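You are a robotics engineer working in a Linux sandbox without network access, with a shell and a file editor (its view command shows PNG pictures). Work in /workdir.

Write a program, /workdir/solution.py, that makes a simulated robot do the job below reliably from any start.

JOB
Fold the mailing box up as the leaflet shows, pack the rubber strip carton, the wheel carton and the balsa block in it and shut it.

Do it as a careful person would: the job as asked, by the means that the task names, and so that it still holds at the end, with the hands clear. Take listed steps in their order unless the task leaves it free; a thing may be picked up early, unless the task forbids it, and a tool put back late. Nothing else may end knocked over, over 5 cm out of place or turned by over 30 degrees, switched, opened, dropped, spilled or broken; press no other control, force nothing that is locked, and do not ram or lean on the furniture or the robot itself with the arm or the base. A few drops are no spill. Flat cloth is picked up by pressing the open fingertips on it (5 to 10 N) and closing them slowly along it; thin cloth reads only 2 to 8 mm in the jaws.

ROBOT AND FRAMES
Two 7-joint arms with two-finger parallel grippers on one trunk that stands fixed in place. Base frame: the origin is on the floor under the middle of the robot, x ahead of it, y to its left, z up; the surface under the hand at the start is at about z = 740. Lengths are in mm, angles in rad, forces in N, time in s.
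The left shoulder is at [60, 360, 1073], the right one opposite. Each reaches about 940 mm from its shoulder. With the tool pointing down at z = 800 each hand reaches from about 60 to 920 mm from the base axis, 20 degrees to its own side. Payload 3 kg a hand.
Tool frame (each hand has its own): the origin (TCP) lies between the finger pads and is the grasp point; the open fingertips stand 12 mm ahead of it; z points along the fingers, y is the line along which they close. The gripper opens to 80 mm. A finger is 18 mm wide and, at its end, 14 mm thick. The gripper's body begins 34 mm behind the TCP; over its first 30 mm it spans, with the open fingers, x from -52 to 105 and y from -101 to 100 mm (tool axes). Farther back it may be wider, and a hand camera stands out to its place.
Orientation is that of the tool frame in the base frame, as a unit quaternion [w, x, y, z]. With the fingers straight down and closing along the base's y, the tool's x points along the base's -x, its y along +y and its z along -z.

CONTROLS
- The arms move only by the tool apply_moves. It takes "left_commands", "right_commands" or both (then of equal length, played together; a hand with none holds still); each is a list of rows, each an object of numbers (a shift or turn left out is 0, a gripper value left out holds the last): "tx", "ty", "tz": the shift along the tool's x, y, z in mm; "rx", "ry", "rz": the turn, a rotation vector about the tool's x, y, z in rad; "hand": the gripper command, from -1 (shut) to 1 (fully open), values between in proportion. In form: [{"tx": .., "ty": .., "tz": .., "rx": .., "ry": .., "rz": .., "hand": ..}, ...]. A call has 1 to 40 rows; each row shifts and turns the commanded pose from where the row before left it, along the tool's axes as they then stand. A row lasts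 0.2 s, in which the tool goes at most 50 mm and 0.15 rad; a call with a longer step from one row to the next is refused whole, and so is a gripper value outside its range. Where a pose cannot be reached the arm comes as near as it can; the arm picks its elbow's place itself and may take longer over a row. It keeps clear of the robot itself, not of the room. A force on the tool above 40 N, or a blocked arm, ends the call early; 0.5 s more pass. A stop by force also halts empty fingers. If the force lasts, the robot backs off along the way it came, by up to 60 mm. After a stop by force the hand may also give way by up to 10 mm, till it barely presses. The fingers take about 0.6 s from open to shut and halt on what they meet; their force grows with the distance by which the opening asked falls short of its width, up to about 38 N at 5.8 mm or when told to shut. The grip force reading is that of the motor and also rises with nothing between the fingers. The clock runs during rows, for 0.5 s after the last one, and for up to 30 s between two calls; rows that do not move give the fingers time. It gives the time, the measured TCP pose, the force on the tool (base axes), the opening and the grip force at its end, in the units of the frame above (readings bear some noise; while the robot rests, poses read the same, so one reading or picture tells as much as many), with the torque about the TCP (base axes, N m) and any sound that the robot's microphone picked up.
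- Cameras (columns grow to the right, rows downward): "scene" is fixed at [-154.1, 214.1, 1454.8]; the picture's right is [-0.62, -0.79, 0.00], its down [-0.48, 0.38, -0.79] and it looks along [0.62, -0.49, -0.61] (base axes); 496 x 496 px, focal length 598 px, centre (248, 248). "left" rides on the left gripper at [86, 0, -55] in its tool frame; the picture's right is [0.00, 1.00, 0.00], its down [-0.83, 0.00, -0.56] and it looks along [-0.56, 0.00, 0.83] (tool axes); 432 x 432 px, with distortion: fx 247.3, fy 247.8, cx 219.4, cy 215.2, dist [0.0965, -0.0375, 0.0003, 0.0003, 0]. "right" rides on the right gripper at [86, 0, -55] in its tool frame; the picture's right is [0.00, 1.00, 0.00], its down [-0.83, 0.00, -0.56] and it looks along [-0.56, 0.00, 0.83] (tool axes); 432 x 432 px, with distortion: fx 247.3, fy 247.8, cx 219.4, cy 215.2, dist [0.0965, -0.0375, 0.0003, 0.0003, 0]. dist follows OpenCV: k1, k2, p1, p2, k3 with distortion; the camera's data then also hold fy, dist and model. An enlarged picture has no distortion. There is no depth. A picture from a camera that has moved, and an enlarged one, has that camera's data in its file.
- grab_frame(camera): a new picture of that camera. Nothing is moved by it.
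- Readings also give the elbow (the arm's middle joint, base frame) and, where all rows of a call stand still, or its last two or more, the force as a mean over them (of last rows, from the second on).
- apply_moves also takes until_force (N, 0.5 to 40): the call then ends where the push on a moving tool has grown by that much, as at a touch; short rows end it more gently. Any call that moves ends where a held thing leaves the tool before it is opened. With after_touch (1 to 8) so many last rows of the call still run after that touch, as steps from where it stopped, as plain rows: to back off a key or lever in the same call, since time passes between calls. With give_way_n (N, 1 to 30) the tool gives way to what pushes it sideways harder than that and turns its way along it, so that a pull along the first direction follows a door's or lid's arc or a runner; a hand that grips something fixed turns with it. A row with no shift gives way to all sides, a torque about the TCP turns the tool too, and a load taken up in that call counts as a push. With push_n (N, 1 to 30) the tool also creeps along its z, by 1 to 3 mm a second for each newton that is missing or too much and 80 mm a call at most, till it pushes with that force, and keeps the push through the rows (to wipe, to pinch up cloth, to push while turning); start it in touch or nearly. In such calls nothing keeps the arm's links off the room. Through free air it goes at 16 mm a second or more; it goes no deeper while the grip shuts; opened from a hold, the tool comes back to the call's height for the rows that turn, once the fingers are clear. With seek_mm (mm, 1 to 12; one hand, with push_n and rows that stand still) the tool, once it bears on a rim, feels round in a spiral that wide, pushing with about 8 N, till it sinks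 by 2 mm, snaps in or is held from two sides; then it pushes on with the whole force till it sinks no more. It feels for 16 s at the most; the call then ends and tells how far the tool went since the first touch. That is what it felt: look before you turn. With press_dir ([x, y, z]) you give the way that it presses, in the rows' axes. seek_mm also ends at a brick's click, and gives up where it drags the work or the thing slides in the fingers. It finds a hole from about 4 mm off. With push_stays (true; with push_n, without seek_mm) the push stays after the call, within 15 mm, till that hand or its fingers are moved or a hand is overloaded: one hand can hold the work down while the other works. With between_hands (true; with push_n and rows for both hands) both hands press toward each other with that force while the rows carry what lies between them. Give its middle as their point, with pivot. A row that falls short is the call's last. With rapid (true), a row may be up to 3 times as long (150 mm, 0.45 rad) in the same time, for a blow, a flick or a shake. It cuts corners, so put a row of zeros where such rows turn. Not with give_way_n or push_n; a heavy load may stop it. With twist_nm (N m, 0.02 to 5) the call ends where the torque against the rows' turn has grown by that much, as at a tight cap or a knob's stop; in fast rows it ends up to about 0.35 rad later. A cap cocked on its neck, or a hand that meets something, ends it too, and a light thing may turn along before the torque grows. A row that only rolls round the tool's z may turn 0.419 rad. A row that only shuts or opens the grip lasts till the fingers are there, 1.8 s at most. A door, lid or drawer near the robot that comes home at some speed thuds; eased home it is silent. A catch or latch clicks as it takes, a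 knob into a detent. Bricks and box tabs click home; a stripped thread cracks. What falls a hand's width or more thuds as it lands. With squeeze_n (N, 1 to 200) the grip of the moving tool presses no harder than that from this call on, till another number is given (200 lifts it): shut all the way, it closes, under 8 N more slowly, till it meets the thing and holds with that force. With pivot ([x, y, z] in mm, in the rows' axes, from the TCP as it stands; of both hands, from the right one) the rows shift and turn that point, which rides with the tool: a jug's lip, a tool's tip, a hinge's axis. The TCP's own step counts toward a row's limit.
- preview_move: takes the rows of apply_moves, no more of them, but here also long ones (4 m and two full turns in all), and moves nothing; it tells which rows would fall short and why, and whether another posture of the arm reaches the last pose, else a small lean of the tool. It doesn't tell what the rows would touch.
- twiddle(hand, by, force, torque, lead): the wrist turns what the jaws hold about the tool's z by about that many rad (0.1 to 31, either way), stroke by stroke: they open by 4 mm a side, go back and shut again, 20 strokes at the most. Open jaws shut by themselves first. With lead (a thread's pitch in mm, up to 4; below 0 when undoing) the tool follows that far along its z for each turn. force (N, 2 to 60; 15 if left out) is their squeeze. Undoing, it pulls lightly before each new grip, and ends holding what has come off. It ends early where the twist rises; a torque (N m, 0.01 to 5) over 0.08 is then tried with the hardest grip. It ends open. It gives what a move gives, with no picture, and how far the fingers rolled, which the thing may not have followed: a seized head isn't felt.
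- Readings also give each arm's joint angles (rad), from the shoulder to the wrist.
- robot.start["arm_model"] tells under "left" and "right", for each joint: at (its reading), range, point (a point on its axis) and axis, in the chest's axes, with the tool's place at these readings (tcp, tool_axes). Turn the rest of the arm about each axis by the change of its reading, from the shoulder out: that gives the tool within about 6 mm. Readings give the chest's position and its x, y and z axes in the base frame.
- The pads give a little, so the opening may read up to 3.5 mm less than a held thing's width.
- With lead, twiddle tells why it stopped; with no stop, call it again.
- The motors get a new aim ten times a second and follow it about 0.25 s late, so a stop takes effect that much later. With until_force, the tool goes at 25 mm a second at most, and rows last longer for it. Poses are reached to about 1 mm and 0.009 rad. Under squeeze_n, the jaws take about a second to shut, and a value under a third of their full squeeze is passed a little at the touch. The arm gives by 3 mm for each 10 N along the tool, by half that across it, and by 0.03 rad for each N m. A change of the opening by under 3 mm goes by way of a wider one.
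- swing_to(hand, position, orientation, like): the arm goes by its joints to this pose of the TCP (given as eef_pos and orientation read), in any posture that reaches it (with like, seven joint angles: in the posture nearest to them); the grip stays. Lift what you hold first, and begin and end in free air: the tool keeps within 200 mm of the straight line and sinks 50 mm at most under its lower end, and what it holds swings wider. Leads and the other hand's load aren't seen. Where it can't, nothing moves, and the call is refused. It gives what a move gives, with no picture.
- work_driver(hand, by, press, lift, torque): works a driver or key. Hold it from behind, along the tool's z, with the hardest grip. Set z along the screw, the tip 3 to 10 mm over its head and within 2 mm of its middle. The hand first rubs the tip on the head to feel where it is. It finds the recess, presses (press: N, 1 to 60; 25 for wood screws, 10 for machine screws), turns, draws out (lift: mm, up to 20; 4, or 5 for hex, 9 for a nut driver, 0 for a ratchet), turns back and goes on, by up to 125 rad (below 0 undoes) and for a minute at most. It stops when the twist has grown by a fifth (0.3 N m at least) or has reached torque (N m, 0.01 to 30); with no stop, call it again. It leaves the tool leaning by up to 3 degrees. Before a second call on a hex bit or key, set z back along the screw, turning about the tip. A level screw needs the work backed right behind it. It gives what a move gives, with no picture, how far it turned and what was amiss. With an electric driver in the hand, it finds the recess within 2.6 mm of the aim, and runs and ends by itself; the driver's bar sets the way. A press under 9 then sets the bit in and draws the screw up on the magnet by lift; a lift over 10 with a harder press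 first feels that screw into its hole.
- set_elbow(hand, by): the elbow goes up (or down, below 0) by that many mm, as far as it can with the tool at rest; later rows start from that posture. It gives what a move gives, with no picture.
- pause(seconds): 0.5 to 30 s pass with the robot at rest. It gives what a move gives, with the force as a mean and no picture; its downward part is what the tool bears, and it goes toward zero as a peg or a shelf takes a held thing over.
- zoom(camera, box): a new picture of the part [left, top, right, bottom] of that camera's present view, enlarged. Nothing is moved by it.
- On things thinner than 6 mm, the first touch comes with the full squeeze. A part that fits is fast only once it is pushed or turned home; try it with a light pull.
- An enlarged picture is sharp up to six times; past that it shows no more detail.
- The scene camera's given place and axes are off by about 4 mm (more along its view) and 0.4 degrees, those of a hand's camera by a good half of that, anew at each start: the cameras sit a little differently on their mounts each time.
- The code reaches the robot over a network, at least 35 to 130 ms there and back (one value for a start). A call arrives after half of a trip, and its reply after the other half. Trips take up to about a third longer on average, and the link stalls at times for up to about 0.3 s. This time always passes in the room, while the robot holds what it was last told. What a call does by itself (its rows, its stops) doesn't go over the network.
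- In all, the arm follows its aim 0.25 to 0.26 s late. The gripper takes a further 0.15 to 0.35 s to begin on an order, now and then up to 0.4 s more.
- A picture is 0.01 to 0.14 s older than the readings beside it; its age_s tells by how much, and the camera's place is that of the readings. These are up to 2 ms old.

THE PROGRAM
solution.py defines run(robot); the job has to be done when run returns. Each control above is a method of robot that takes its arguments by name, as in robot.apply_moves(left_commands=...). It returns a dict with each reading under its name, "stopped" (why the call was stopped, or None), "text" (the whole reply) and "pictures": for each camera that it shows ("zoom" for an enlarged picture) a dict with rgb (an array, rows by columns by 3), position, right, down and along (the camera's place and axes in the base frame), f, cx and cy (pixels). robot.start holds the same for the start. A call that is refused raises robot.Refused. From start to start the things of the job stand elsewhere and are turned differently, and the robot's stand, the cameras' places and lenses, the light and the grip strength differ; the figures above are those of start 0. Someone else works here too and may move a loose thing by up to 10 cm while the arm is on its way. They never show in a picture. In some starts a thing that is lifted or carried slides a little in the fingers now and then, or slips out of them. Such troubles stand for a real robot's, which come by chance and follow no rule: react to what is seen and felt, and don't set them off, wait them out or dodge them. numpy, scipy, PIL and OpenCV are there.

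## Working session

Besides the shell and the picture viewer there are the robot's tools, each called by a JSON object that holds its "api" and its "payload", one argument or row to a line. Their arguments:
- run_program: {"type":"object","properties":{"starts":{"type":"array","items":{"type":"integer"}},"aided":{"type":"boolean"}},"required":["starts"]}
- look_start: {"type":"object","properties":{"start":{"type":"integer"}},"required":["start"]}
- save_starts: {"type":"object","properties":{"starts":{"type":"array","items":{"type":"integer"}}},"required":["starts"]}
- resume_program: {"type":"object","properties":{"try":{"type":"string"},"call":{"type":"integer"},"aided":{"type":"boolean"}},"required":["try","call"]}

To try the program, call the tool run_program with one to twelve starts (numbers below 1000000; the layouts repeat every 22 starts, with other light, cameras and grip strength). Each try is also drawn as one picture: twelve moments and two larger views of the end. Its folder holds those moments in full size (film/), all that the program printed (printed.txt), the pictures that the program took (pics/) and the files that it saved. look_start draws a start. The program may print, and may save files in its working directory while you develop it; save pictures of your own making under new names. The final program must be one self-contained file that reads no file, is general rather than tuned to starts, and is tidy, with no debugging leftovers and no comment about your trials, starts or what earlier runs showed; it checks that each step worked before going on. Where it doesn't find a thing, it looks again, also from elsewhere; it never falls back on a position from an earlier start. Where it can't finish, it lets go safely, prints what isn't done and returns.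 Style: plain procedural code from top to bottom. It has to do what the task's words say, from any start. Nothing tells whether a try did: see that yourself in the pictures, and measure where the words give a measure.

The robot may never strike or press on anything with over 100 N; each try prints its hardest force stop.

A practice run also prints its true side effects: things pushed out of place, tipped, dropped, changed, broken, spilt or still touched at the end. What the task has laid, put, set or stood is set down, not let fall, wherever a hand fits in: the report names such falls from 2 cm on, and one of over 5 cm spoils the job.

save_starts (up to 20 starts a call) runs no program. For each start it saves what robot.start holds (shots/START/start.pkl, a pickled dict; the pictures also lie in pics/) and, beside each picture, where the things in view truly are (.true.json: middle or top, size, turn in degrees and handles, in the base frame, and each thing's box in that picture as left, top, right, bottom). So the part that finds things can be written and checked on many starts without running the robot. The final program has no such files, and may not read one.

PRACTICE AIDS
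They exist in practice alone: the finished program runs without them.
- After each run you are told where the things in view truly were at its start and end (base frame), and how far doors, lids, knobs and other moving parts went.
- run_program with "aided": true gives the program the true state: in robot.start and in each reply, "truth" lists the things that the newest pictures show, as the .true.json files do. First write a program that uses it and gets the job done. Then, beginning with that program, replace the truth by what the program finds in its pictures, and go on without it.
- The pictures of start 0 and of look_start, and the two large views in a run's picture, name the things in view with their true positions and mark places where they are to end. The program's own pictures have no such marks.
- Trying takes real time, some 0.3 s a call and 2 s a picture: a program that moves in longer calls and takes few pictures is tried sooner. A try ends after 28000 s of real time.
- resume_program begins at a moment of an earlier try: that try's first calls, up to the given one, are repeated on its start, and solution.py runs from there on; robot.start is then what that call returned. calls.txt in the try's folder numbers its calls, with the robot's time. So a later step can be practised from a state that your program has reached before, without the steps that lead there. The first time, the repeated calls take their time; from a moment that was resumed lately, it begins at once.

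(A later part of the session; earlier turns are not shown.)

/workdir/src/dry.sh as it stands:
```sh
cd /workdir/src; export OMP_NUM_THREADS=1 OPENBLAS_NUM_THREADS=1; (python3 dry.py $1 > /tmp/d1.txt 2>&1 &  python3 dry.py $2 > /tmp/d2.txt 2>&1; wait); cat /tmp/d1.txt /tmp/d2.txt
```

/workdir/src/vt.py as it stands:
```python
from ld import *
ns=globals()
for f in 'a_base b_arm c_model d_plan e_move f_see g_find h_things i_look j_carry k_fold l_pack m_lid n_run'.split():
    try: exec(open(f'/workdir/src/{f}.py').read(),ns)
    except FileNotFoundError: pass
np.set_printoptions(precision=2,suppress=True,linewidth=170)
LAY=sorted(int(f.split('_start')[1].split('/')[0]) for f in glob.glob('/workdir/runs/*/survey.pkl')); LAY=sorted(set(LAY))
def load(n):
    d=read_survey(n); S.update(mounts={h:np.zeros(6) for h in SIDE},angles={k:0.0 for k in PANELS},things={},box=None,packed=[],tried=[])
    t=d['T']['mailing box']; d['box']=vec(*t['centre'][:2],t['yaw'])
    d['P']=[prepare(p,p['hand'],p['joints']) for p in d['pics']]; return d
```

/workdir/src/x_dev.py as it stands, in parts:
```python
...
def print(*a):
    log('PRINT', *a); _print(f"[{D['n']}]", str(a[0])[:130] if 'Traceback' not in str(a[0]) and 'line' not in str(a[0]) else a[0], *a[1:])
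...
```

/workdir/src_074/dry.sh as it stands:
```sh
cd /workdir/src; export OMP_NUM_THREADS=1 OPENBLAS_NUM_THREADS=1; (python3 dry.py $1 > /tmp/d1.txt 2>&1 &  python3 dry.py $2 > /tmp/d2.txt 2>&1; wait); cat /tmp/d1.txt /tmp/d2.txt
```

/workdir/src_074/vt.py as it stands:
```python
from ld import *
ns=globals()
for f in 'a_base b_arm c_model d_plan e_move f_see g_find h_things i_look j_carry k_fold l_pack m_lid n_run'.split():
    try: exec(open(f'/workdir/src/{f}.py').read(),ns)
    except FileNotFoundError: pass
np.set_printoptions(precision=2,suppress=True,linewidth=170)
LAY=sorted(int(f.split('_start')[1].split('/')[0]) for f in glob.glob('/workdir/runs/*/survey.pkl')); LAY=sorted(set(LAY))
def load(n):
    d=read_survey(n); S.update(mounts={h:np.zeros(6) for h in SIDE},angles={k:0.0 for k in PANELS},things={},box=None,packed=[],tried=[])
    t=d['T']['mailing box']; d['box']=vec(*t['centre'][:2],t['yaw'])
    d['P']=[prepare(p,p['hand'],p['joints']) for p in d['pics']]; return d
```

```bash
cd /workdir/src; sed -i 's/packed=\[\],tried=\[\])/packed=[],tried=[],barred=[],sizes={},failures=0)/' vt.py; nproc; cat ld.py | cut -c1-200; python3 -c "
exec(open('vt.py').read()); print(LAY)"; timeout 560 sh dry.sh "0 1 2 3 4 5 6 7 8 9 10" "11 12 13 14 15 16 17 18 19 20 21" > /tmp/dd.txt; grep -c . /tmp/dd.txt; grep -o "^== [0-9]* \|carry [lr] -\?1 [^]]*]\|FAIL [a-z ]*\|Error.*\|shift\|drag" /tmp/dd.txt | tr '\n' ' ' | sed 's/== /\n/g; s/  */ /g'
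```

```text
2
import pickle,glob,numpy as np,cv2
def read_survey(n):
    f=sorted(glob.glob(f'/workdir/runs/*_start{n}/survey.pkl'))[-1]; return pickle.load(open(f,'rb'))
def save(rows,f='/tmp/a.png',scale=1):
    W=max(sum(i.shape[1] for i in r) for r in rows)
    im=np.vstack([np.pad(np.hstack(r),((0,0),(0,W-sum(i.shape[1] for i in r)),(0,0))) for r in rows])
    cv2.imwrite(f,cv2.resize(im,None,fx=scale,fy=scale,interpolation=cv2.INTER_AREA if scale<1 else cv2.INTER_CUBIC)[...,::-1])
[0, 1, 2, 3, 4, 5, 6, 7, 8, 9, 10, 11, 12, 13, 14, 15, 16, 17, 18, 19, 20, 21, 22, 23, 24, 25, 26, 27, 28, 29, 30, 31, 32, 33, 35, 36, 38, 39, 40, 41, 43]
113

0 carry l -1 [ 435. -240. -20.] carry l -1 [ 525. -255. 0.] carry l -1 [ 420. -255. 0.] carry l -1 [ 405. -240. 20.] carry l -1 [ 420. -270. -10.] carry l -1 [ 420. -285. 10.] 
1 carry l -1 [570. 45. 0.] shift shift carry l -1 [600. 0. 30.] 
2 shift carry l -1 [495. -75. 0.] carry l -1 [480. 15. 0.] 
3 carry l 1 [495. 165. 0.] carry l -1 [495. -60. 0.] carry l -1 [495. -15. 0.] 
4 carry r 1 [ 405. -300. -10.] carry l -1 [ 420. -285. 30.] carry l -1 [ 405. -300. 0.] shift carry r 1 [ 375. -330. 0.] 
5 carry l -1 [465. -90. 0.] carry l -1 [465. 0. 0.] 
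6 carry r 1 [ 495. -330. 20.] carry r 1 [ 420. -300. 20.] carry l -1 [ 405. -330. 0.] shift 
7 drag shift carry l -1 [615. -15. 30.] 
8 carry l -1 [510. 120. 0.] carry l -1 [510. -60. 0.] 
9 carry r -1 [435. 165. -30.] carry l 1 [420. -30. -10.] 
10 carry l -1 [ 435. -255. 20.] carry l -1 [ 435. -210. 30.] carry l -1 [ 420. -270. -10.] 
11 carry r -1 [420. 165. 20.] carry l 1 [405. 210. 20.] carry r -1 [465. 180. 10.] carry r -1 [405. 165. 20.] carry l 1 [420. -75. -10.] carry l -1 [ 435. -105. 10.] carry l -1 [420. -90. -10.] carry l -1 [405. 0. -20.] 
12 carry r 1 [ 435. -270. 0.] carry l -1 [ 435. -240. 30.] carry l -1 [ 435. -270. 10.] carry l -1 [ 435. -270. -20.] carry l -1 [ 450. -270. 0.] carry l -1 [ 435. -315. -10.] 
13 carry l -1 [540. 135. 20.] shift shift carry l -1 [600. 60. 40.] 
14 carry l -1 [525. 150. 20.] shift shift carry l -1 [585. 75. 40.] 
15 carry l -1 [510. 105. 0.] shift shift carry l -1 [555. 60. 10.] carry l -1 [540. 60. 30.] carry l -1 [615. -15. 30.] 
16 carry l -1 [540. 135. 20.] shift carry l -1 [600. 60. 40.] carry l -1 [615. 60. 20.] 
17 carry l -1 [525. 120. 0.] drag shift shift carry l -1 [555. 60. 10.] carry l -1 [540. 60. 30.] carry l -1 [615. -15. 30.] 
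18 carry l -1 [ 450. -195. 30.] carry l -1 [ 450. -270. 0.] 
19 carry l -1 [555. 60. 0.] shift shift carry l -1 [570. 45. 20.] carry l -1 [600. 0. 30.] 
20 carry l -1 [ 480. -210. 30.] shift carry l -1 [ 480. -270. 0.] 
21 carry l -1 [510. 90. 30.] drag shift shift carry l -1 [600. -15. 40.] 
```

```bash
cd /workdir/src; ls -la; wc -l *.py; cat mkd; cat mk
```

```text
total 192
drwxr-xr-x 2 agent agent  4096 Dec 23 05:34 .
drwxr-xr-x 9 agent agent  4096 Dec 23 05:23 ..
-rw-r--r-- 1 agent agent  2572 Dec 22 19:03 a_base.py
-rw-r--r-- 1 agent agent  5182 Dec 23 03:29 b_arm.py
-rw-r--r-- 1 agent agent  3194 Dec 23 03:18 c_model.py
-rw-r--r-- 1 agent agent  8059 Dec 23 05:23 d_plan.py
-rw-r--r-- 1 agent agent  2228 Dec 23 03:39 dry.py
-rw-r--r-- 1 agent agent   180 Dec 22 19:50 dry.sh
-rw-r--r-- 1 agent agent  7250 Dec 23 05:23 e_move.py
-rw-r--r-- 1 agent agent   285 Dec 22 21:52 ed.py
-rw-r--r-- 1 agent agent  4645 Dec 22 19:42 f_see.py
-rw-r--r-- 1 agent agent  1352 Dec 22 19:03 fake.py
-rw-r--r-- 1 agent agent  8577 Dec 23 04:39 g_find.py
-rw-r--r-- 1 agent agent  6549 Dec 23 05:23 h_things.py
-rw-r--r-- 1 agent agent  4343 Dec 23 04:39 i_look.py
-rw-r--r-- 1 agent agent  5361 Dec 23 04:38 j_carry.py
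-rw-r--r-- 1 agent agent 12667 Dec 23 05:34 k_fold.py
-rw-r--r-- 1 agent agent 12208 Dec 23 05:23 l_pack.py
-rw-r--r-- 1 agent agent   478 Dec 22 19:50 ld.py
-rwxr-xr-x 1 agent agent   913 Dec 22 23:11 lg
-rw-r--r-- 1 agent agent  5412 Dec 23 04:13 m_lid.py
-rwxr-xr-x 1 agent agent    59 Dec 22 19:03 mk
-rwxr-xr-x 1 agent agent   668 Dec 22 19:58 mkd
-rw-r--r-- 1 agent agent  2173 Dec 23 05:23 n_run.py
-rw-r--r-- 1 agent agent   726 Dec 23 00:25 tsurv.py
-rw-r--r-- 1 agent agent   916 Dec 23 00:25 tthing.py
-rw-r--r-- 1 agent agent  1277 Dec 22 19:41 vmap.py
-rw-r--r-- 1 agent agent  1859 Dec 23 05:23 vp.py
-rw-r--r-- 1 agent agent   746 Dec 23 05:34 vt.py
-rw-r--r-- 1 agent agent   927 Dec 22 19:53 why.py
-rw-r--r-- 1 agent agent  5357 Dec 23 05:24 x_dev.py
-rw-r--r-- 1 agent agent  1528 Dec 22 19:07 x_survey.py
    84 a_base.py
    95 b_arm.py
    57 c_model.py
   152 d_plan.py
    31 dry.py
   163 e_move.py
     4 ed.py
    95 f_see.py
    22 fake.py
   154 g_find.py
   107 h_things.py
    91 i_look.py
   116 j_carry.py
   225 k_fold.py
   246 l_pack.py
     7 ld.py
    88 m_lid.py
    49 n_run.py
    12 tsurv.py
    14 tthing.py
    18 vmap.py
    29 vp.py
    11 vt.py
    11 why.py
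    85 x_dev.py
    26 x_survey.py
  1992 total
#!/usr/bin/env python3
# mkd [state.pkl] [extra files]: builds the dev solution
import sys,pickle,zlib,base64
src=''.join(open(f'/workdir/src/{f}.py').read() for f in 'a_base b_arm c_model d_plan e_move f_see g_find h_things i_look j_carry k_fold l_pack m_lid n_run x_dev'.split())
for a in sys.argv[1:]:
    if a.endswith('.pkl'):
        raw=open(a,'rb').read(); st=pickle.loads(raw); print('resume at call',st['n'],'after',st['done'][-1])
        src+=f"\nD['resume']={base64.b64encode(zlib.compress(raw)).decode()!r}\n"
    elif a.endswith('.py'): src+=open(a).read()
    else: src+='\n'+a+'\n'
open('/workdir/solution.py','w').write(src); compile(src,'s','exec')
#!/bin/sh
cd /workdir/src; cat "$@" > /workdir/solution.py
```

```bash
cd /workdir/src; ./mkd; cat a_base.py b_arm.py c_model.py d_plan.py e_move.py
```

```text
"""Fold the mailing box, pack the two cartons and the balsa block in it and shut it.

Lengths are in mm and angles in degrees unless said otherwise. A pose is (position, rotation matrix).
The box's frame stands on the table under the middle of the bottom panel, with y toward the lid.
A step that goes wrong raises RuntimeError; the hands then back off, look again and repeat it.
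"""
import heapq

import cv2
import numpy as np
from scipy.optimize import least_squares
from scipy.spatial.transform import Rotation

TABLE = 740.0
TIP = 12.3                  # from the TCP to the fingertips
CARD = 3.0
HOVER = 130.0               # fingertip height between steps
UP = np.array([0.0, 0.0, 1.0])
SIDE = {"left": 1, "right": -1}
OTHER = {"left": "right", "right": "left"}

S = {}                      # the robot, its last readings and all that is known of the table


# ---------------------------------------------------------------- geometry

def vec(*values):
    return np.array(values, float)


def sin(degrees):
    return np.sin(np.radians(degrees))


def cos(degrees):
    return np.cos(np.radians(degrees))


def heading(azimuth):
    return vec(cos(azimuth), sin(azimuth), 0)


def turn(axis, degrees):
    return Rotation.from_rotvec(np.radians(degrees) * np.asarray(axis, float)).as_matrix()


def tool(camera, lean=0, toward=0):
    """Fingers down, the camera on the side of one azimuth, the wrist leaning toward another."""
    return turn(heading(toward + 90), lean) @ turn(UP, camera - 180) @ np.diag([-1.0, 1, -1])


def frame(place=None):
    """The pose of a place (x, y, yaw) on the table; the box's if none is given."""
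    x, y, yaw = S["box"] if place is None else place
    return vec(x, y, TABLE), turn(UP, yaw)


def to_base(points, place=None):
    origin, axes = frame(place)
    return np.asarray(points, float) @ axes.T + origin


def to_box(points, place=None):
    origin, axes = frame(place)
    return (np.asarray(points, float) - origin) @ axes


def tips_at(point, rotation, place=None):
    """The TCP pose that puts the middle of the fingertips at a point; both are given in the box's frame."""
    return to_base(vec(*point) - TIP * rotation[:, 2], place), frame(place)[1] @ rotation


def raised(pose, by):
    return pose[0] + by * UP, pose[1]


def half_width(rotation, direction):
    """How far the shut fingertips reach from their middle in a direction."""
    return 9 * abs(rotation[:, 0] @ direction) + 13.3 * abs(rotation[:, 1] @ direction)


def rotation_vector(matrix):
    return Rotation.from_matrix(matrix).as_rotvec()


# ---------------------------------------------------------------- the arms' shape

LINKS = [(0, 0, 0), (0, 0, -1), (0, 316, 1), (82.5, 0, 1), (-82.5, 384, -1), (0, 0, 1), (88, 0, 1)]
JOINT_SIGN = vec(1, 1, 1, -1, 1, -1, 1)
JOINT_LOW = vec(-2.86, -1.72, -2.86, 0.1, -2.86, -0.57, -3.64)
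JOINT_HIGH = vec(2.86, 1.72, 2.86, 3.03, 2.86, 3.12, 2.07)
JOINT_SEED = vec(-1.33, 0.47, 1.51, 2.56, -0.77, 0.7, -0.77)
# Balls that fill an arm: link, centre in that link's frame, radius. The last two are the fingers.
BALLS = np.array(
    [(2, 0, 0, -60, 58), (2, 0, 0, -110, 60), (2, 82, 60, 0, 56), (2, 82, 20, 0, 56),
     (3, 0, 0, 20, 56), (3, 0, 0, 60, 56), (3, -82, 100, 0, 58), (3, -82, 60, 0, 56),
     (4, 0, 30, 0, 52), (4, 0, 82, 0, 55), (4, 0, 0, -220, 56), (4, 0, 45, -180, 45),
     (4, 0, 75, -135, 34), (4, 0, 85, -90, 33), (4, 0, 90, -50, 34), (4, 0, -10, 0, 52),
     (5, 88, 36, 0, 46), (5, 88, 0, 0, 46), (5, 88, -20, 0, 45), (5, 44, 0, 0, 48), (6, 0, 0, 75, 46)]
    + [(7, 0, y, z, 25) for y in (-81, -49, -16, 16, 49, 81) for z in (-59, -80)]
    + [(7, -38, 0, -60, 19), (7, -38, 0, -76, 19), (7, 86, 0, -58, 22), (7, 60, 0, -72, 14), (7, 38, 0, -85, 14),
       (7, 0, 0, -22, 22), (7, 0, 0, 0, 16)], float)
BALL_LINK = BALLS[:, 0].astype(int)


def link_frames(hand, joints):
    """The frames of the seven links and of the tool. The left arm is the right one's mirror image."""
    at = np.eye(4)
    at[:3, 3] = 60, -360, 1073
    frames = []
    for (a, d, twist), angle in zip(LINKS, joints * JOINT_SIGN + [0, 0, 0, 0, 0, np.pi, 0]):
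        flat, c, s = 1.0 - abs(twist), np.cos(angle), np.sin(angle)
        at = at @ np.array([[c, -s, 0, a], [s * flat, c * flat, -twist, -d * twist],
                            [s * twist, c * twist, flat, d * flat], [0, 0, 0, 1]])
        frames.append(at)
    frames = np.array(frames + [at @ np.array([[-1, 0, 0, 0], [0, -1, 0, 0], [0, 0, 1, 207.0], [0, 0, 0, 1]])])
    if hand == "left":
        frames[:, 1, :] *= -1
        frames[7, :3, 1] *= -1
    return frames


def balls_of(hand, joints):
    frames = link_frames(hand, joints)[BALL_LINK]
    return np.einsum("nij,nj->ni", frames[:, :3, :3], BALLS[:, 1:4]) + frames[:, :3, 3]


def arm_gap(one, other):
    """The least gap between two arms; either may be a stack of postures."""
    apart = np.linalg.norm(one[..., :, None, :] - other[..., None, :, :], axis=-1)
    return (apart - BALLS[:, 4, None] - BALLS[:, 4]).min()


def swivel_of(hand, frames):
    """How far the elbow is swung outward from upright."""
    shoulder, elbow, wrist = frames[[0, 3, 5], :3, 3]
    along = (wrist - shoulder) / np.linalg.norm(wrist - shoulder)
    out = vec(-along[1], along[0], 0) / np.hypot(along[0], along[1])
    return np.degrees(np.arctan2((elbow - shoulder) @ out * SIDE[hand], (elbow - shoulder) @ np.cross(along, out)))


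def joints_for(hand, pose, joints, swivel=None):
    """Damped inverse kinematics from a nearby posture. Gives the joints and whether they reach the pose."""
    for _ in range(60):
        frames = link_frames(hand, joints)
        shift, spin = (pose[0] - frames[7, :3, 3]) / 1000, rotation_vector(pose[1] @ frames[7, :3, :3].T)
        far, askew = np.linalg.norm(shift), np.linalg.norm(spin)
        swing = 0 if swivel is None else np.radians(swivel - swivel_of(hand, frames))
        if far < 0.0004 and askew < 0.002 and abs(swing) < 0.02:
            break
        axes = frames[:7, :3, 2] * JOINT_SIGN[:, None] * -SIDE[hand]
        jacobian = np.r_[np.cross(axes, frames[7, :3, 3] - frames[:7, :3, 3]).T / 1000, axes.T]
        inverse = jacobian.T @ np.linalg.inv(jacobian @ jacobian.T + 1e-4 * np.eye(6))
        change = inverse @ np.r_[shift, spin] / max(1, far / 0.05, askew / 0.2)
        if swivel is not None:
            along, upper = frames[5, :3, 3] - frames[0, :3, 3], frames[3, :3, 3] - frames[0, :3, 3]
            way = np.cross(along / np.linalg.norm(along), upper) * -SIDE[hand]
            slope = np.r_[np.cross(axes[:3], upper) @ way / (way @ way), 0, 0, 0, 0]
            free = slope - inverse @ jacobian @ slope
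            change += free * np.clip(swing, -0.15, 0.15) / max(slope @ free, 0.02)
        joints = np.clip(joints + change, JOINT_LOW, JOINT_HIGH)
    return joints, far < 0.002 and askew < 0.01


def posture_for(hand, pose, swivel):
    """Joints for a pose with the elbow up, found without a nearby posture."""
    joints = JOINT_SEED.copy()
    frames = link_frames(hand, joints)
    wanted, has = pose[0] - frames[0, :3, 3], frames[7, :3, 3] - frames[0, :3, 3]
    joints[0] -= SIDE[hand] * (np.arctan2(wanted[1], wanted[0]) - np.arctan2(has[1], has[0]))
    x = link_frames(hand, joints)[7, :3, :3].T @ pose[1][:, 0]
    middle = (JOINT_LOW[6] + JOINT_HIGH[6]) / 2
    joints[6] = (joints[6] - SIDE[hand] * np.arctan2(x[1], x[0]) - middle + np.pi) % (2 * np.pi) - np.pi + middle
    joints, reached = joints_for(hand, pose, np.clip(joints, JOINT_LOW, JOINT_HIGH), swivel)
    if not reached and abs(joints[6] - middle) > JOINT_HIGH[6] - middle - 0.02:
        joints[6] = 2 * middle - joints[6]
        joints, reached = joints_for(hand, pose, joints, swivel)
    return joints, reached


# ---------------------------------------------------------------- the box and the things

# Each panel of the flat blank: its parent, a point of its crease, the azimuth from the crease outward, its outline.
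PANELS = {
    "bottom": (None, (0, 0), 0, [(-96.5, -79), (96.5, -79), (96.5, 79), (-96.5, 79)]),
    "front wall": ("bottom", (0, -79), -90, [(-98, -79), (-98, -124.5), (98, -124.5), (98, -79)]),
    "wall top": ("front wall", (0, -124.5), -90, [(-94, -124.5), (-94, -130.7), (94, -130.7), (94, -124.5)]),
    "inner wall": ("wall top", (0, -130.7), -90, [(-94, -130.7), (-91, -174.6), (91, -174.6), (94, -130.7)]),
    "back wall": ("bottom", (0, 79), 90, [(-96.5, 79), (-96.5, 124), (96.5, 124), (96.5, 79)]),
    "lid": ("back wall", (0, 124), 90, [(-92, 124), (-92, 272), (92, 272), (92, 124)]),
    "flap": ("lid", (0, 272), 90, [(-88, 272), (-76, 310), (76, 310), (88, 272)]),
}
SIDES = {-1: "left side", 1: "right side"}
WINGS = {-1: "left wing", 1: "right wing"}
EARS = {(-1, -1): "left front ear", (1, -1): "right front ear", (-1, 1): "left back ear", (1, 1): "right back ear"}
for sx in (-1, 1):
    PANELS[SIDES[sx]] = ("bottom", (96.5 * sx, 0), 90 - 90 * sx,
                         [(x * sx, y) for x, y in ((96.5, -75.6), (141.5, -75.6), (141.5, 75.6), (96.5, 75.6))])
    PANELS[WINGS[sx]] = ("lid", (92 * sx, 0), 90 - 90 * sx,
                         [(x * sx, y) for x, y in ((92, 130.5), (106, 136.5), (118, 149), (129, 171), (129, 251.5), (92, 266))])
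    for sy, end in ((-1, 135), (1, 128)):
        PANELS[EARS[sx, sy]] = (SIDES[sx], (0, 75.6 * sy), 90 * sy,
                                [(x * sx, y * sy) for x, y in ((99.7, 75.6), (99.7, end), (130, end), (140, end - 20), (140, 75.6))])
# For the panels that come to stand with a cut edge uppermost: at which corner of the outline that edge begins.
TOP_EDGE = {"flap": 1, **dict.fromkeys(SIDES.values(), 1), **dict.fromkeys(WINGS.values(), 3), **dict.fromkeys(EARS.values(), 3)}

# Each thing to pack: its size and its place (x, y, yaw) in the box, which leaves room for the fingers.
THINGS = {
    "rubber strip carton": ((70, 45, 28), (-3, 43, 0)),
    "wheel carton": ((55, 45, 26), (-44, -18, 90)),
    "balsa block": ((75, 35, 25), (32, -24, 0)),
}


def panel_frames(angles):
    """For each panel, the rotation and shift that take it from the flat blank to where it is folded."""
    frames = {"bottom": (np.eye(3), np.zeros(3))}
    for name, (parent, crease, outward, _) in PANELS.items():
        if parent:
            rotation, shift = frames[parent]
            fold, pivot = turn(heading(outward - 90), angles[name]), vec(*crease, CARD / 2)
            frames[name] = rotation @ fold, rotation @ (pivot - fold @ pivot) + shift
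    return frames


def lies_flat(name):
    return name is None or abs(S["angles"][name]) < 3 and lies_flat(PANELS[name][0])


def inside(outline, points):
    """Which points lie within a convex outline."""
    corners = np.array(outline, float)
    edges, rays = np.roll(corners, -1, 0) - corners, points[..., None, :2] - corners
    crossed = edges[:, 0] * rays[..., 1] - edges[:, 1] * rays[..., 0]
    return (crossed >= 0).all(-1) | (crossed <= 0).all(-1)


# ---------------------------------------------------------------- planning

CELL = 4.0                  # the maps of the table: cell size, first corner, cells along x and y
MAP_CORNER = vec(60, -900)
MAP_SHAPE = (290, 450)
PARK = {hand: (vec(440, 600 * side, 1120), tool(90 * side)) for hand, side in SIDE.items()}


def map_at(grid, points):
    cells = np.round((points[..., :2] - MAP_CORNER) / CELL).astype(int)
    return grid[np.clip(cells[..., 0], 0, MAP_SHAPE[0] - 1), np.clip(cells[..., 1], 0, MAP_SHAPE[1] - 1)]


def block_gap(points, centre, axes, half):
    return np.linalg.norm(np.maximum(abs((points - centre) @ axes) - half, 0), axis=-1)


def room_gap(balls, spare=()):
    """The least gap of an arm's postures to all around it, apart from the panels and things in spare."""
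    radius = BALLS[:, 4]
    gaps = [(balls[..., :-2, 2] - radius[:-2] - TABLE).min()]
    for height, away in S["clutter"]:
        gaps.append((np.hypot(map_at(away, balls), np.maximum(balls[..., 2] - TABLE - height, 0)) - radius).min())
    gaps.append((block_gap(balls, vec(60, 0, 650), np.eye(3), vec(78, 360, 162)) - radius).min())       # the robot's own trunk
    for side in SIDE.values():
        gaps.append((block_gap(balls, vec(60, 360 * side, 900), np.eye(3), vec(105, 105, 230)) - radius)[..., 4:].min())
    for name, place in S["things"].items():
        if name not in spare:
            gaps.append((block_gap(balls, *frame(place), THINGS[name][0] / vec(2, 2, 1)) - radius).min())
    if S["box"] is not None:
        in_box = to_box(balls)
        for name, (rotation, shift) in panel_frames(S["angles"]).items():
            if name not in spare and not lies_flat(name):
                low, high = np.min(PANELS[name][3], 0), np.max(PANELS[name][3], 0)
                middle = rotation @ vec(*(low + high) / 2, CARD / 2) + shift
                gap = block_gap(in_box, middle, rotation, vec(*(high - low) / 2, CARD / 2)) - radius
                gaps.append(gap[..., :-2].min())
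                gaps[-1] += 12 * (gaps[-1] > 0)             # the box is known closely, so it needs less room
        if S["packed"] and "bottom" not in spare:
            gaps.append((block_gap(in_box, np.zeros(3), np.eye(3), vec(60, 70, 31)) - radius)[..., :-2].min())
    return min(gaps)


def key_of(hand, option):
    return hand, *(np.round(option.get(field, 0), 1).tobytes() for field in ("rotation", "point", "at"))


def pose_key(hand, pose):
    return hand, *np.round(pose[0] / 20), *np.round(2 * pose[1][:, 0])


def postures(hand, option):
    """The ways in which an arm goes through an option's poses: each with its merit, first joints and balls."""
    ways = []
    reach = max(np.linalg.norm(p - 207 * r[:, 2] - vec(60, 360 * SIDE[hand], 1073)) for p, r in option["poses"])
    if option.get("hand", hand) != hand or reach > 810 or pose_key(hand, option["poses"][0]) in S["barred"]:
        return ways
    cost = option.get("cost", 0) + 20 * S["tried"].count(key_of(hand, option))      # a repeated step is done another way
    for swivel in (15, 35, 55, 75):
        joints, reached = posture_for(hand, option["poses"][0], swivel)
        path = [joints]
        for pose in option["poses"][1:]:
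            if reached:
                joints, reached = joints_for(hand, pose, joints)
                path.append(joints)
        path = np.array(path)
        margin = min((path - JOINT_LOW).min(), (JOINT_HIGH - path).min(), (path[:, 3].min() - 0.6) / 2)
        if reached and margin > 0.04 and path[0, 3] < 2.97 - 0.0024 * swivel:      # folded further, the arm would meet itself
            balls = np.array([balls_of(hand, joints) for joints in path])
            room = room_gap(balls, option.get("spare", ()))
            if room > 2:
                merit = 100 * min(margin, 0.3) + 2 * min(room, 14) - 0.05 * abs(swivel - 40) - cost
                ways.append((merit, path[0], balls))
    return ways


def choose(works, holds=None):
    """The best option for a working hand and for the other one, which is parked if it has nothing to hold; or None."""
    best = None
    for hand, other in OTHER.items():
        working = [(way, option) for option in works for way in postures(hand, option)]
        others = [{"poses": [PARK[other]]}] if holds is None else holds
        holding = [(way, option) for option in others for way in postures(other, option)] if working else []
        for work_way, work in working:
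            for hold_way, hold in holding:
                merit = work_way[0] + hold_way[0]
                if work.get("pair") == hold.get("pair") and (best is None or merit + 35 > best[0]):
                    gap = arm_gap(work_way[2][:, None], hold_way[2])
                    if gap > 10 and (best is None or merit + min(gap, 35) > best[0]):
                        best = (merit + min(gap, 35), dict(work, hand=hand, joints=work_way[1]),
                                dict(hold, hand=other, joints=hold_way[1]))
    return best and best[1:]


def swing_path(hand, start, end):
    """The balls along a swing by the joints, or None where it is unsafe or the robot would refuse it."""
    path = np.array([balls_of(hand, joints) for joints in np.linspace(start, end, int(abs(end - start).max() / 0.06) + 2)])
    tcp = path[:, -1]
    line = tcp[-1] - tcp[0]
    share = np.clip((tcp - tcp[0]) @ line / max(line @ line, 1), 0, 1)
    if np.linalg.norm(tcp - tcp[0] - share[:, None] * line, axis=1).max() > 185:
        return None
    lowest = min(tcp[0, 2], tcp[-1, 2])
    if tcp[:, 2].min() < max(lowest - 40, min(lowest - 5, TABLE + 100)):
        return None
    return path if room_gap(path) > min(20, room_gap(path[[0, -1]]) - 3) else None


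def route(goals, refused):
    """The shortest list of swings that brings the hands to their goals with the arms clear of each other, or None."""
    stops = {}
    for hand in SIDE:
        here = (pose_of(hand), joints_of(hand))
        stops[hand] = [here, goals.get(hand, here)]
        for pose, joints in stops[hand][:2]:
            high = raised(pose, max(TABLE + 340 - pose[0][2], 60))
            drawn_in = 0.85 * high[0] + 0.15 * vec(60, 360 * SIDE[hand], high[0][2] - 400)
            for via in (drawn_in, high[0], (high[0] + PARK[hand][0]) / 2, PARK[hand][0]):
                swivel = 20 + swivel_of(hand, link_frames(hand, joints)) / 2
                there, reached = joints_for(hand, (via, pose[1]), joints, swivel)
                if reached:
                    joints = there
                    stops[hand].append(((via, pose[1]), joints))
        stops[hand].append((PARK[hand], posture_for(hand, PARK[hand], 35)[0]))
    balls = {hand: [balls_of(hand, joints) for _, joints in stops[hand]] for hand in SIDE}
    first = tuple(int(hand not in goals) for hand in SIDE)
    paths, done, queue = {}, set(), [(0, first, first, [])]
    while queue:
        cost, state, before, swings = heapq.heappop(queue)
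        if state in done:
            continue
        if swings:
            hand = swings[-1][0]
            k = list(SIDE).index(hand)
            leg = (hand, before[k], state[k])
            if leg not in paths:
                paths[leg] = swing_path(hand, stops[hand][before[k]][1], stops[hand][state[k]][1])
            path, still = paths[leg], balls[OTHER[hand]][state[1 - k]]
            if path is None or arm_gap(path[-1], still) < 8 or arm_gap(path, still) < min(35, arm_gap(path[[0, -1]], still) - 3):
                continue
        if state == (1, 1):
            return swings
        done.add(state)
        for k, hand in enumerate(SIDE):
            for n, (pose, joints) in enumerate(stops[hand]):
                if n != state[k] and (pose_key(hand, stops[hand][state[k]][0]), pose_key(hand, pose)) not in refused:
                    after = (n, state[1]) if k == 0 else (state[0], n)
                    length = 1 + abs(joints - stops[hand][state[k]][1]).max()
                    heapq.heappush(queue, (cost + length + 1e-6 * len(queue), after, state, swings + [(hand, pose, joints)]))
    return None


# ---------------------------------------------------------------- moving

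def call(control, **arguments):
    reply = getattr(S["robot"], control)(**arguments)
    S["readings"].update(reply)
    S["clicks"] += sum(line.count("click") for line in reply["text"].split("\n") if "heard" in line)
    return reply


def pose_of(hand):
    w, x, y, z = S["readings"][hand + "_orientation"]
    return vec(*S["readings"][hand + "_eef_pos"]), Rotation.from_quat([x, y, z, w]).as_matrix()


def joints_of(hand):
    return vec(*S["readings"][hand + "_joint angles"])


def width_of(hand):
    return S["readings"][hand + "_grip_width"]


def tips_of(hand):
    position, rotation = pose_of(hand)
    return to_box(position + TIP * rotation[:, 2])


def force_on(hand):
    return vec(*S["readings"][hand + "_ft_force"]) @ frame()[1]


def rows_through(hand, poses, step=45.0):
    """The rows that take a hand straight through poses, or None if the arms would touch on the way."""
    position, rotation = S["aim"][hand]
    joints, still = joints_of(hand), balls_of(OTHER[hand], joints_of(OTHER[hand]))
    least = min(4, arm_gap(balls_of(hand, joints), still) - 2)
    rows = []
    for pose in poses:
        shift, spin = pose[0] - position, rotation_vector(rotation.T @ pose[1])
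        count = int(max(np.linalg.norm(shift) / step, np.linalg.norm(spin) / 0.14)) + 1
        for _ in range(count):
            rows.append(dict(zip(("tx", "ty", "tz", "rx", "ry", "rz"), (np.r_[shift @ rotation, spin] / count).tolist())))
            position, rotation = position + shift / count, rotation @ Rotation.from_rotvec(spin / count).as_matrix()
            joints = joints_for(hand, (position, rotation), joints)[0]
            if arm_gap(balls_of(hand, joints), still) < least:
                return None
    return rows


def move(hand, poses, step=45.0, grip=None, rest=0, **options):
    """Takes a hand straight through poses, in rows of at most step. Tells whether it ended at a touch."""
    rows = rows_through(hand, poses, step)
    if rows is None:
        raise RuntimeError("the arms would touch")
    rows += [{"tx": 0.0} for _ in range(rest)]
    if grip is not None:
        rows[0]["hand"] = grip / 40 - 1
    for first in range(0, len(rows), 40):
        reply = call("apply_moves", **{hand + "_commands": rows[first:first + 40]}, **options)
        if reply["stopped"]:
            S["aim"][hand] = pose_of(hand)
            if "until_force" in options and "limit" not in reply["stopped"]:
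                return True
            S["aim"][OTHER[hand]] = pose_of(OTHER[hand])
            raise RuntimeError(f"the {hand} hand did not get through: {reply['stopped']}")
    give = 0 if "out of reach" in reply["text"] else np.linalg.norm(S["readings"][hand + "_ft_force"]) / 1.5 + 2
    short = np.linalg.norm(pose_of(hand)[0] - poses[-1][0]) > 4 + give
    S["aim"][hand] = poses[-1] if give and not short else pose_of(hand)
    if short:
        raise RuntimeError(f"the {hand} hand fell short")
    return False


def set_grip(hand, width, **options):
    call("apply_moves", **{hand + "_commands": [{"hand": width / 40 - 1}]}, **options)


def gets_through(hand, poses):
    """Asks the robot, without moving, whether a hand can go straight through poses."""
    rows = rows_through(hand, poses)
    return rows is not None and "fall short" not in call("preview_move", **{hand + "_commands": rows[:40]})["text"]


def lift(hand, height=HOVER):
    """Straight up till the fingertips are at least this high, or slanting where an arm is in the way."""
    by = TABLE + height + TIP - S["aim"][hand][0][2]
    if by < 1:
        return
    first, last = raised(S["aim"][hand], min(by, 12)), raised(S["aim"][hand], by)
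    for aside, azimuth in [(0, 0)] + [(aside, azimuth) for aside in (25, 50, 90) for azimuth in range(0, 360, 45)]:
        way = [first, (last[0] + aside * heading(azimuth), last[1])]
        if gets_through(hand, way):
            move(hand, way)
            return
    raise RuntimeError(f"the {hand} hand has no way up")


def lift_both(first, height=HOVER):
    """Lifts one hand and then the other, or the other way round where the second is in the first one's way."""
    try:
        lift(first, height)
    except RuntimeError:
        lift(OTHER[first], height)
        lift(first, height)
    lift(OTHER[first], height)


def go(options):
    """Swings the hands of chosen options to their first poses."""
    if options is None:
        S["barred"] = []
        raise RuntimeError("no posture of the arms reaches there")
    refused = []
    S["tried"] += [key_of(option["hand"], option) for option in options]
    while True:
        goals = {option["hand"]: (option["poses"][0], option["joints"]) for option in options
                 if abs(option["joints"] - joints_of(option["hand"])).max() > 0.06
                 or np.linalg.norm(option["poses"][0][0] - S["aim"][option["hand"]][0]) > 10}
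        swings = route(goals, refused) if goals else []
        if swings is None or len(refused) > 3:
            hands = [refused[-1][0][0]] if refused else goals
            S["barred"] += [pose_key(option["hand"], option["poses"][0]) for option in options if option["hand"] in hands and "rotation" in option]
            raise RuntimeError("no safe way for the arms")
        for hand, pose, joints in swings:
            x, y, z, w = Rotation.from_matrix(pose[1]).as_quat().tolist()
            try:
                reply = call("swing_to", hand=hand, position=pose[0].tolist(), orientation=[w, x, y, z], like=joints.tolist())
            except S["robot"].Refused:
                refused.append((pose_key(hand, pose_of(hand)), pose_key(hand, pose)))
                break
            S["aim"][hand] = pose_of(hand) if reply["stopped"] else pose
            if reply["stopped"]:
                raise RuntimeError(f"the {hand} arm was stopped: {reply['stopped']}")
        else:
            return


def bear_down(hand, force):
    """Lowers a hand that is in touch till it presses straight down with a force, which then stays."""
    for _ in range(6):
        lack = force * UP - S["readings"][hand + "_ft_force"]
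        if abs(lack[2]) < 2.5 and np.linalg.norm(lack) < 5:
            return
        move(hand, [(S["aim"][hand][0] - np.clip(lack / 3.2, -5, 5), S["aim"][hand][1])], step=1.6)
    if force_on(hand)[2] < force / 2:
        raise RuntimeError("nothing firm to press on")


def back_off():
    """Eases off what the hands push against, sets down or lets go what they hold and lifts them clear."""
    for hand in SIDE:
        force = vec(*S["readings"][hand + "_ft_force"])
        sideways = np.hypot(*force[:2])
        if sideways > max(3, force[2]):
            move(hand, [(pose_of(hand)[0] + 10 * force * [1, 1, 0] / sideways, S["aim"][hand][1])], step=8)
    hands = sorted(SIDE, key=lambda hand: S["readings"][hand + "_ft_force"][2])
    for hand in hands:
        if S["readings"][hand + "_grasp_force"] > 5 and width_of(hand) > 1.5:
            if width_of(hand) > 20:
                move(hand, [raised(S["aim"][hand], TABLE + TIP + 3 - S["aim"][hand][0][2])], step=5, until_force=4)
            set_grip(hand, min(width_of(hand) + 14, 80), squeeze_n=200)
    lift_both(hands[0])
```

{"api": "run_program", "payload": {
  "starts": [44,48,50,55,56,60,61,42,37,32,40,52],
  "aided": true
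}}

```text
start 44: the program ran to its end; ended at 931 s after 466 calls; force stops 0; side effects: none; picture: runs/079_start44/film.png
truly, at the start (base frame, mm): mailing box middle [507.0, -232.0, 741.0], turned -5.0 degrees; rubber strip carton middle [337.0, -560.0, 754.0], turned -128.0 degrees; mailing box inside top [507.0, -230.0, 743.0], turned -5.0 degrees; wheel carton middle [457.0, -584.0, 753.0], turned -27.0 degrees; balsa block middle [475.0, -472.0, 752.0], turned -179.0 degrees; mailing box lid middle [524.0, -35.0, 741.0], turned to 0.0 degrees (shut 90.0, open 0.0); mailing box left lid wing middle [416.0, -22.0, 741.0], turned to 0.0 degrees (shut 90.0, open 0.0); mailing box back wall middle [516.0, -131.0, 741.0], turned to -0.0 degrees (shut 90.0, open 0.0); mailing box left back ear middle [397.0, -121.0, 741.0], turned to 0.0 degrees (shut 90.0, open 0.0); mailing box lid flap middle [533.0, 57.0, 741.0], turned to 0.0 degrees (shut 90.0, open 0.0); mailing box right lid wing middle [633.0, -41.0, 741.0], turned to 0.0 degrees (shut 90.0, open 0.0); mailing box right back ear middle [634.0, -142.0, 741.0], turned to 0.0 degrees (shut 90.0, open 0.0); mailing box left side middle [388.0, -221.0, 741.0], turned to 0.0 degrees (shut 90.0, open 0.0); mailing box right side middle [626.0, -243.0, 741.0], turned to 0.0 degrees (shut 90.0, open 0.0); propeller unit middle [561.0, 200.0, 771.0], turned -90.0 degrees; mailing box inner wall middle [493.0, -385.0, 741.0], turned to 0.0 degrees (shut 90.0, open 0.0)
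truly, at the end (base frame, mm): mailing box inside top [419.0, -254.0, 743.0], turned 12.0 degrees; polishing cloth middle [393.0, -761.0, 754.0], its own corners [[282.0, -688.0, 755.0], [308.0, -775.0, 741.0], [508.0, -782.0, 741.0], [452.0, -673.0, 741.0]], 38% lying open; mailing box wall top middle [434.0, -330.0, 787.0], turned to 80.7 degrees (shut 90.0, open 0.0); mailing box front wall middle [435.0, -333.0, 764.0], turned to 89.4 degrees (shut 90.0, open 0.0); fuselage middle [643.0, 350.0, 797.0], turned -90.0 degrees; mailing box inner wall middle [434.0, -326.0, 766.0], turned to 98.3 degrees (shut 90.0, open 0.0)
truly, parts that move: mailing box lid turns from 90 (shut) to 0 (open) degrees: 0 at the start, -0.2 to 95.1 on the way, 95.1 at the end; mailing box left lid wing turns from 90 (shut) to 0 (open) degrees: 0 at the start, 0 to 165.7 on the way, 98.3 at the end; mailing box back wall turns from 90 (shut) to 0 (open) degrees: -0 at the start, -0.2 to 87.5 on the way, 87.4 at the end; mailing box left back ear turns from 90 (shut) to 0 (open) degrees: 0 at the start, -19.2 to 159.7 on the way, 89.4 at the end; mailing box lid flap turns from 90 (shut) to 0 (open) degrees: 0 at the start, 0 to 108 on the way, 84.5 at the end; mailing box right lid wing turns from 90 (shut) to 0 (open) degrees: 0 at the start, 0 to 166.1 on the way, 98.2 at the end; mailing box right back ear turns from 90 (shut) to 0 (open) degrees: 0 at the start, -11.9 to 160.2 on the way, 89.7 at the end; mailing box left side turns from 90 (shut) to 0 (open) degrees: 0 at the start, 0 to 142.9 on the way, 89.7 at the end
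[197] roll in the front wall: the box is not where it was
[466] The box is packed and shut.
t 930.9 LS90 RS90 LF90 RF90 LB89 RB90 FW89 WT81 IW98 BW87 LID95 LW98 RW98 FL84

start 48: the program ran to its end; ended at 950 s after 496 calls; force stops 0; side effects: none; picture: runs/079_start48/film.png
truly, at the start (base frame, mm): mailing box middle [387.0, -299.0, 741.0], turned 9.0 degrees; rubber strip carton middle [518.0, -603.0, 754.0], turned 160.0 degrees; mailing box inside top [386.0, -297.0, 743.0], turned 9.0 degrees; wheel carton middle [345.0, -527.0, 753.0], turned -77.0 degrees; balsa block middle [335.0, -656.0, 752.0], turned 127.0 degrees; mailing box right lid wing middle [464.0, -83.0, 741.0], turned to 0.0 degrees (shut 90.0, open 0.0); mailing box right back ear middle [489.0, -181.0, 741.0], turned to 0.0 degrees (shut 90.0, open 0.0); mailing box lid middle [356.0, -103.0, 741.0], turned to 0.0 degrees (shut 90.0, open 0.0); mailing box lid flap middle [342.0, -12.0, 741.0], turned to 0.0 degrees (shut 90.0, open 0.0); mailing box inner wall middle [410.0, -450.0, 741.0], turned to 0.0 degrees (shut 90.0, open 0.0); mailing box back wall middle [371.0, -198.0, 741.0], turned to -0.0 degrees (shut 90.0, open 0.0); propeller unit middle [561.0, 150.0, 771.0], turned -90.0 degrees; mailing box wall top middle [406.0, -425.0, 741.0], turned to -0.0 degrees (shut 90.0, open 0.0); mailing box front wall middle [402.0, -400.0, 741.0], turned to -0.0 degrees (shut 90.0, open 0.0); thumb nut middle [625.0, 122.0, 751.0], turned 90.0 degrees; mailing box right side middle [504.0, -281.0, 741.0], turned to 0.0 degrees (shut 90.0, open 0.0)
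truly, at the end (base frame, mm): mailing box inside top [446.0, -329.0, 743.0], turned 10.0 degrees; mailing box wall top middle [460.0, -406.0, 787.0], turned to 81.1 degrees (shut 90.0, open 0.0); mailing box front wall middle [461.0, -409.0, 764.0], turned to 89.4 degrees (shut 90.0, open 0.0); mailing box inner wall middle [460.0, -402.0, 765.0], turned to 97.9 degrees (shut 90.0, open 0.0); mailing box lid flap middle [459.0, -398.0, 763.0], turned to 85.0 degrees (shut 90.0, open 0.0); polishing cloth middle [393.0, -811.0, 754.0], its own corners [[282.0, -738.0, 755.0], [308.0, -825.0, 741.0], [508.0, -832.0, 741.0], [452.0, -723.0, 741.0]], 38% lying open; mailing box lid middle [445.0, -324.0, 784.0], turned to 94.6 degrees (shut 90.0, open 0.0); mailing box left side middle [351.0, -349.0, 764.0], turned to 89.6 degrees (shut 90.0, open 0.0); mailing box left lid wing middle [357.0, -343.0, 767.0], turned to 97.3 degrees (shut 90.0, open 0.0)
truly, parts that move: mailing box right lid wing turns from 90 (shut) to 0 (open) degrees: 0 at the start, 0 to 166.5 on the way, 98.5 at the end; mailing box right back ear turns from 90 (shut) to 0 (open) degrees: 0 at the start, -7.8 to 159.4 on the way, 89.4 at the end; mailing box lid turns from 90 (shut) to 0 (open) degrees: 0 at the start, -0.2 to 94.6 on the way, 94.6 at the end; mailing box lid flap turns from 90 (shut) to 0 (open) degrees: 0 at the start, 0 to 105.3 on the way, 85 at the end; mailing box inner wall turns from 90 (shut) to 0 (open) degrees: 0 at the start, -1.5 to 108.8 on the way, 97.9 at the end; mailing box back wall turns from 90 (shut) to 0 (open) degrees: -0 at the start, -0.1 to 87.5 on the way, 87.3 at the end; mailing box wall top turns from 90 (shut) to 0 (open) degrees: -0 at the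 start, -0 to 98.1 on the way, 81.1 at the end; mailing box front wall turns from 90 (shut) to 0 (open) degrees: -0 at the start, -0 to 90.7 on the way, 89.4 at the end
[332] crease the left wing: no posture of the arms reaches there
[496] The box is packed and shut.
t 950.4 LS90 RS90 LF90 RF90 LB89 RB89 FW89 WT81 IW98 BW87 LID95 LW97 RW98 FL85

start 50: the program ran to its end; ended at 943 s after 518 calls; force stops 0; side effects: none; picture: runs/079_start50/film.png
truly, at the start (base frame, mm): mailing box middle [459.0, -314.0, 741.0], turned 6.0 degrees; rubber strip carton middle [416.0, -618.0, 754.0], turned -166.0 degrees; mailing box inside top [459.0, -312.0, 743.0], turned 6.0 degrees; wheel carton middle [324.0, -628.0, 753.0], turned -174.0 degrees; balsa block middle [573.0, -593.0, 752.0], turned 42.0 degrees; mailing box lid flap middle [429.0, -25.0, 741.0], turned to 0.0 degrees (shut 90.0, open 0.0); mailing box lid middle [438.0, -117.0, 741.0], turned to 0.0 degrees (shut 90.0, open 0.0); mailing box right lid wing middle [547.0, -102.0, 741.0], turned to 0.0 degrees (shut 90.0, open 0.0); propeller unit middle [561.0, 100.0, 771.0], turned -90.0 degrees; mailing box back wall middle [449.0, -212.0, 741.0], turned to 0.0 degrees (shut 90.0, open 0.0); mailing box left lid wing middle [329.0, -125.0, 741.0], turned to 0.0 degrees (shut 90.0, open 0.0); mailing box left front ear middle [352.0, -430.0, 741.0], turned to -0.0 degrees (shut 90.0, open 0.0); mailing box right back ear middle [567.0, -200.0, 741.0], turned to 0.0 degrees (shut 90.0, open 0.0); thumb nut middle [625.0, 72.0, 751.0], turned 90.0 degrees; mailing box front wall middle [470.0, -415.0, 741.0], turned to -0.0 degrees (shut 90.0, open 0.0); mailing box wall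 top middle [473.0, -441.0, 741.0], turned to 0.0 degrees (shut 90.0, open 0.0)
truly, at the end (base frame, mm): mailing box middle [463.0, -325.0, 741.0], turned 10.0 degrees; mailing box inside top [462.0, -323.0, 743.0], turned 10.0 degrees; mailing box wall top middle [476.0, -399.0, 787.0], turned to 80.9 degrees (shut 90.0, open 0.0); mailing box front wall middle [477.0, -403.0, 764.0], turned to 89.4 degrees (shut 90.0, open 0.0); mailing box inner wall middle [476.0, -396.0, 765.0], turned to 98.1 degrees (shut 90.0, open 0.0); mailing box lid flap middle [475.0, -391.0, 762.0], turned to 84.5 degrees (shut 90.0, open 0.0); mailing box lid middle [461.0, -318.0, 783.0], turned to 95.1 degrees (shut 90.0, open 0.0); mailing box left side middle [367.0, -342.0, 764.0], turned to 89.6 degrees (shut 90.0, open 0.0); mailing box left lid wing middle [373.0, -336.0, 766.0], turned to 98.0 degrees (shut 90.0, open 0.0)
truly, parts that move: mailing box lid flap turns from 90 (shut) to 0 (open) degrees: 0 at the start, 0 to 102.9 on the way, 84.5 at the end; mailing box lid turns from 90 (shut) to 0 (open) degrees: 0 at the start, -0.3 to 95.1 on the way, 95.1 at the end; mailing box right lid wing turns from 90 (shut) to 0 (open) degrees: 0 at the start, -0.1 to 165 on the way, 97.7 at the end; mailing box back wall turns from 90 (shut) to 0 (open) degrees: 0 at the start, -0.2 to 88.2 on the way, 87.4 at the end; mailing box left lid wing turns from 90 (shut) to 0 (open) degrees: 0 at the start, 0 to 165.7 on the way, 98 at the end; mailing box left front ear turns from 90 (shut) to 0 (open) degrees: -0 at the start, -14.7 to 147 on the way, 89.6 at the end; mailing box right back ear turns from 90 (shut) to 0 (open) degrees: 0 at the start, -5.8 to 160.1 on the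 way, 89.4 at the end; mailing box front wall turns from 90 (shut) to 0 (open) degrees: -0 at the start, -0.1 to 90.6 on the way, 89.4 at the end
[518] The box is packed and shut.
t 942.8 LS90 RS90 LF90 RF90 LB90 RB89 FW89 WT81 IW98 BW87 LID95 LW98 RW98 FL84

start 55: the program ran to its end; ended at 878 s after 434 calls; force stops 0; side effects: none; picture: runs/079_start55/film.png
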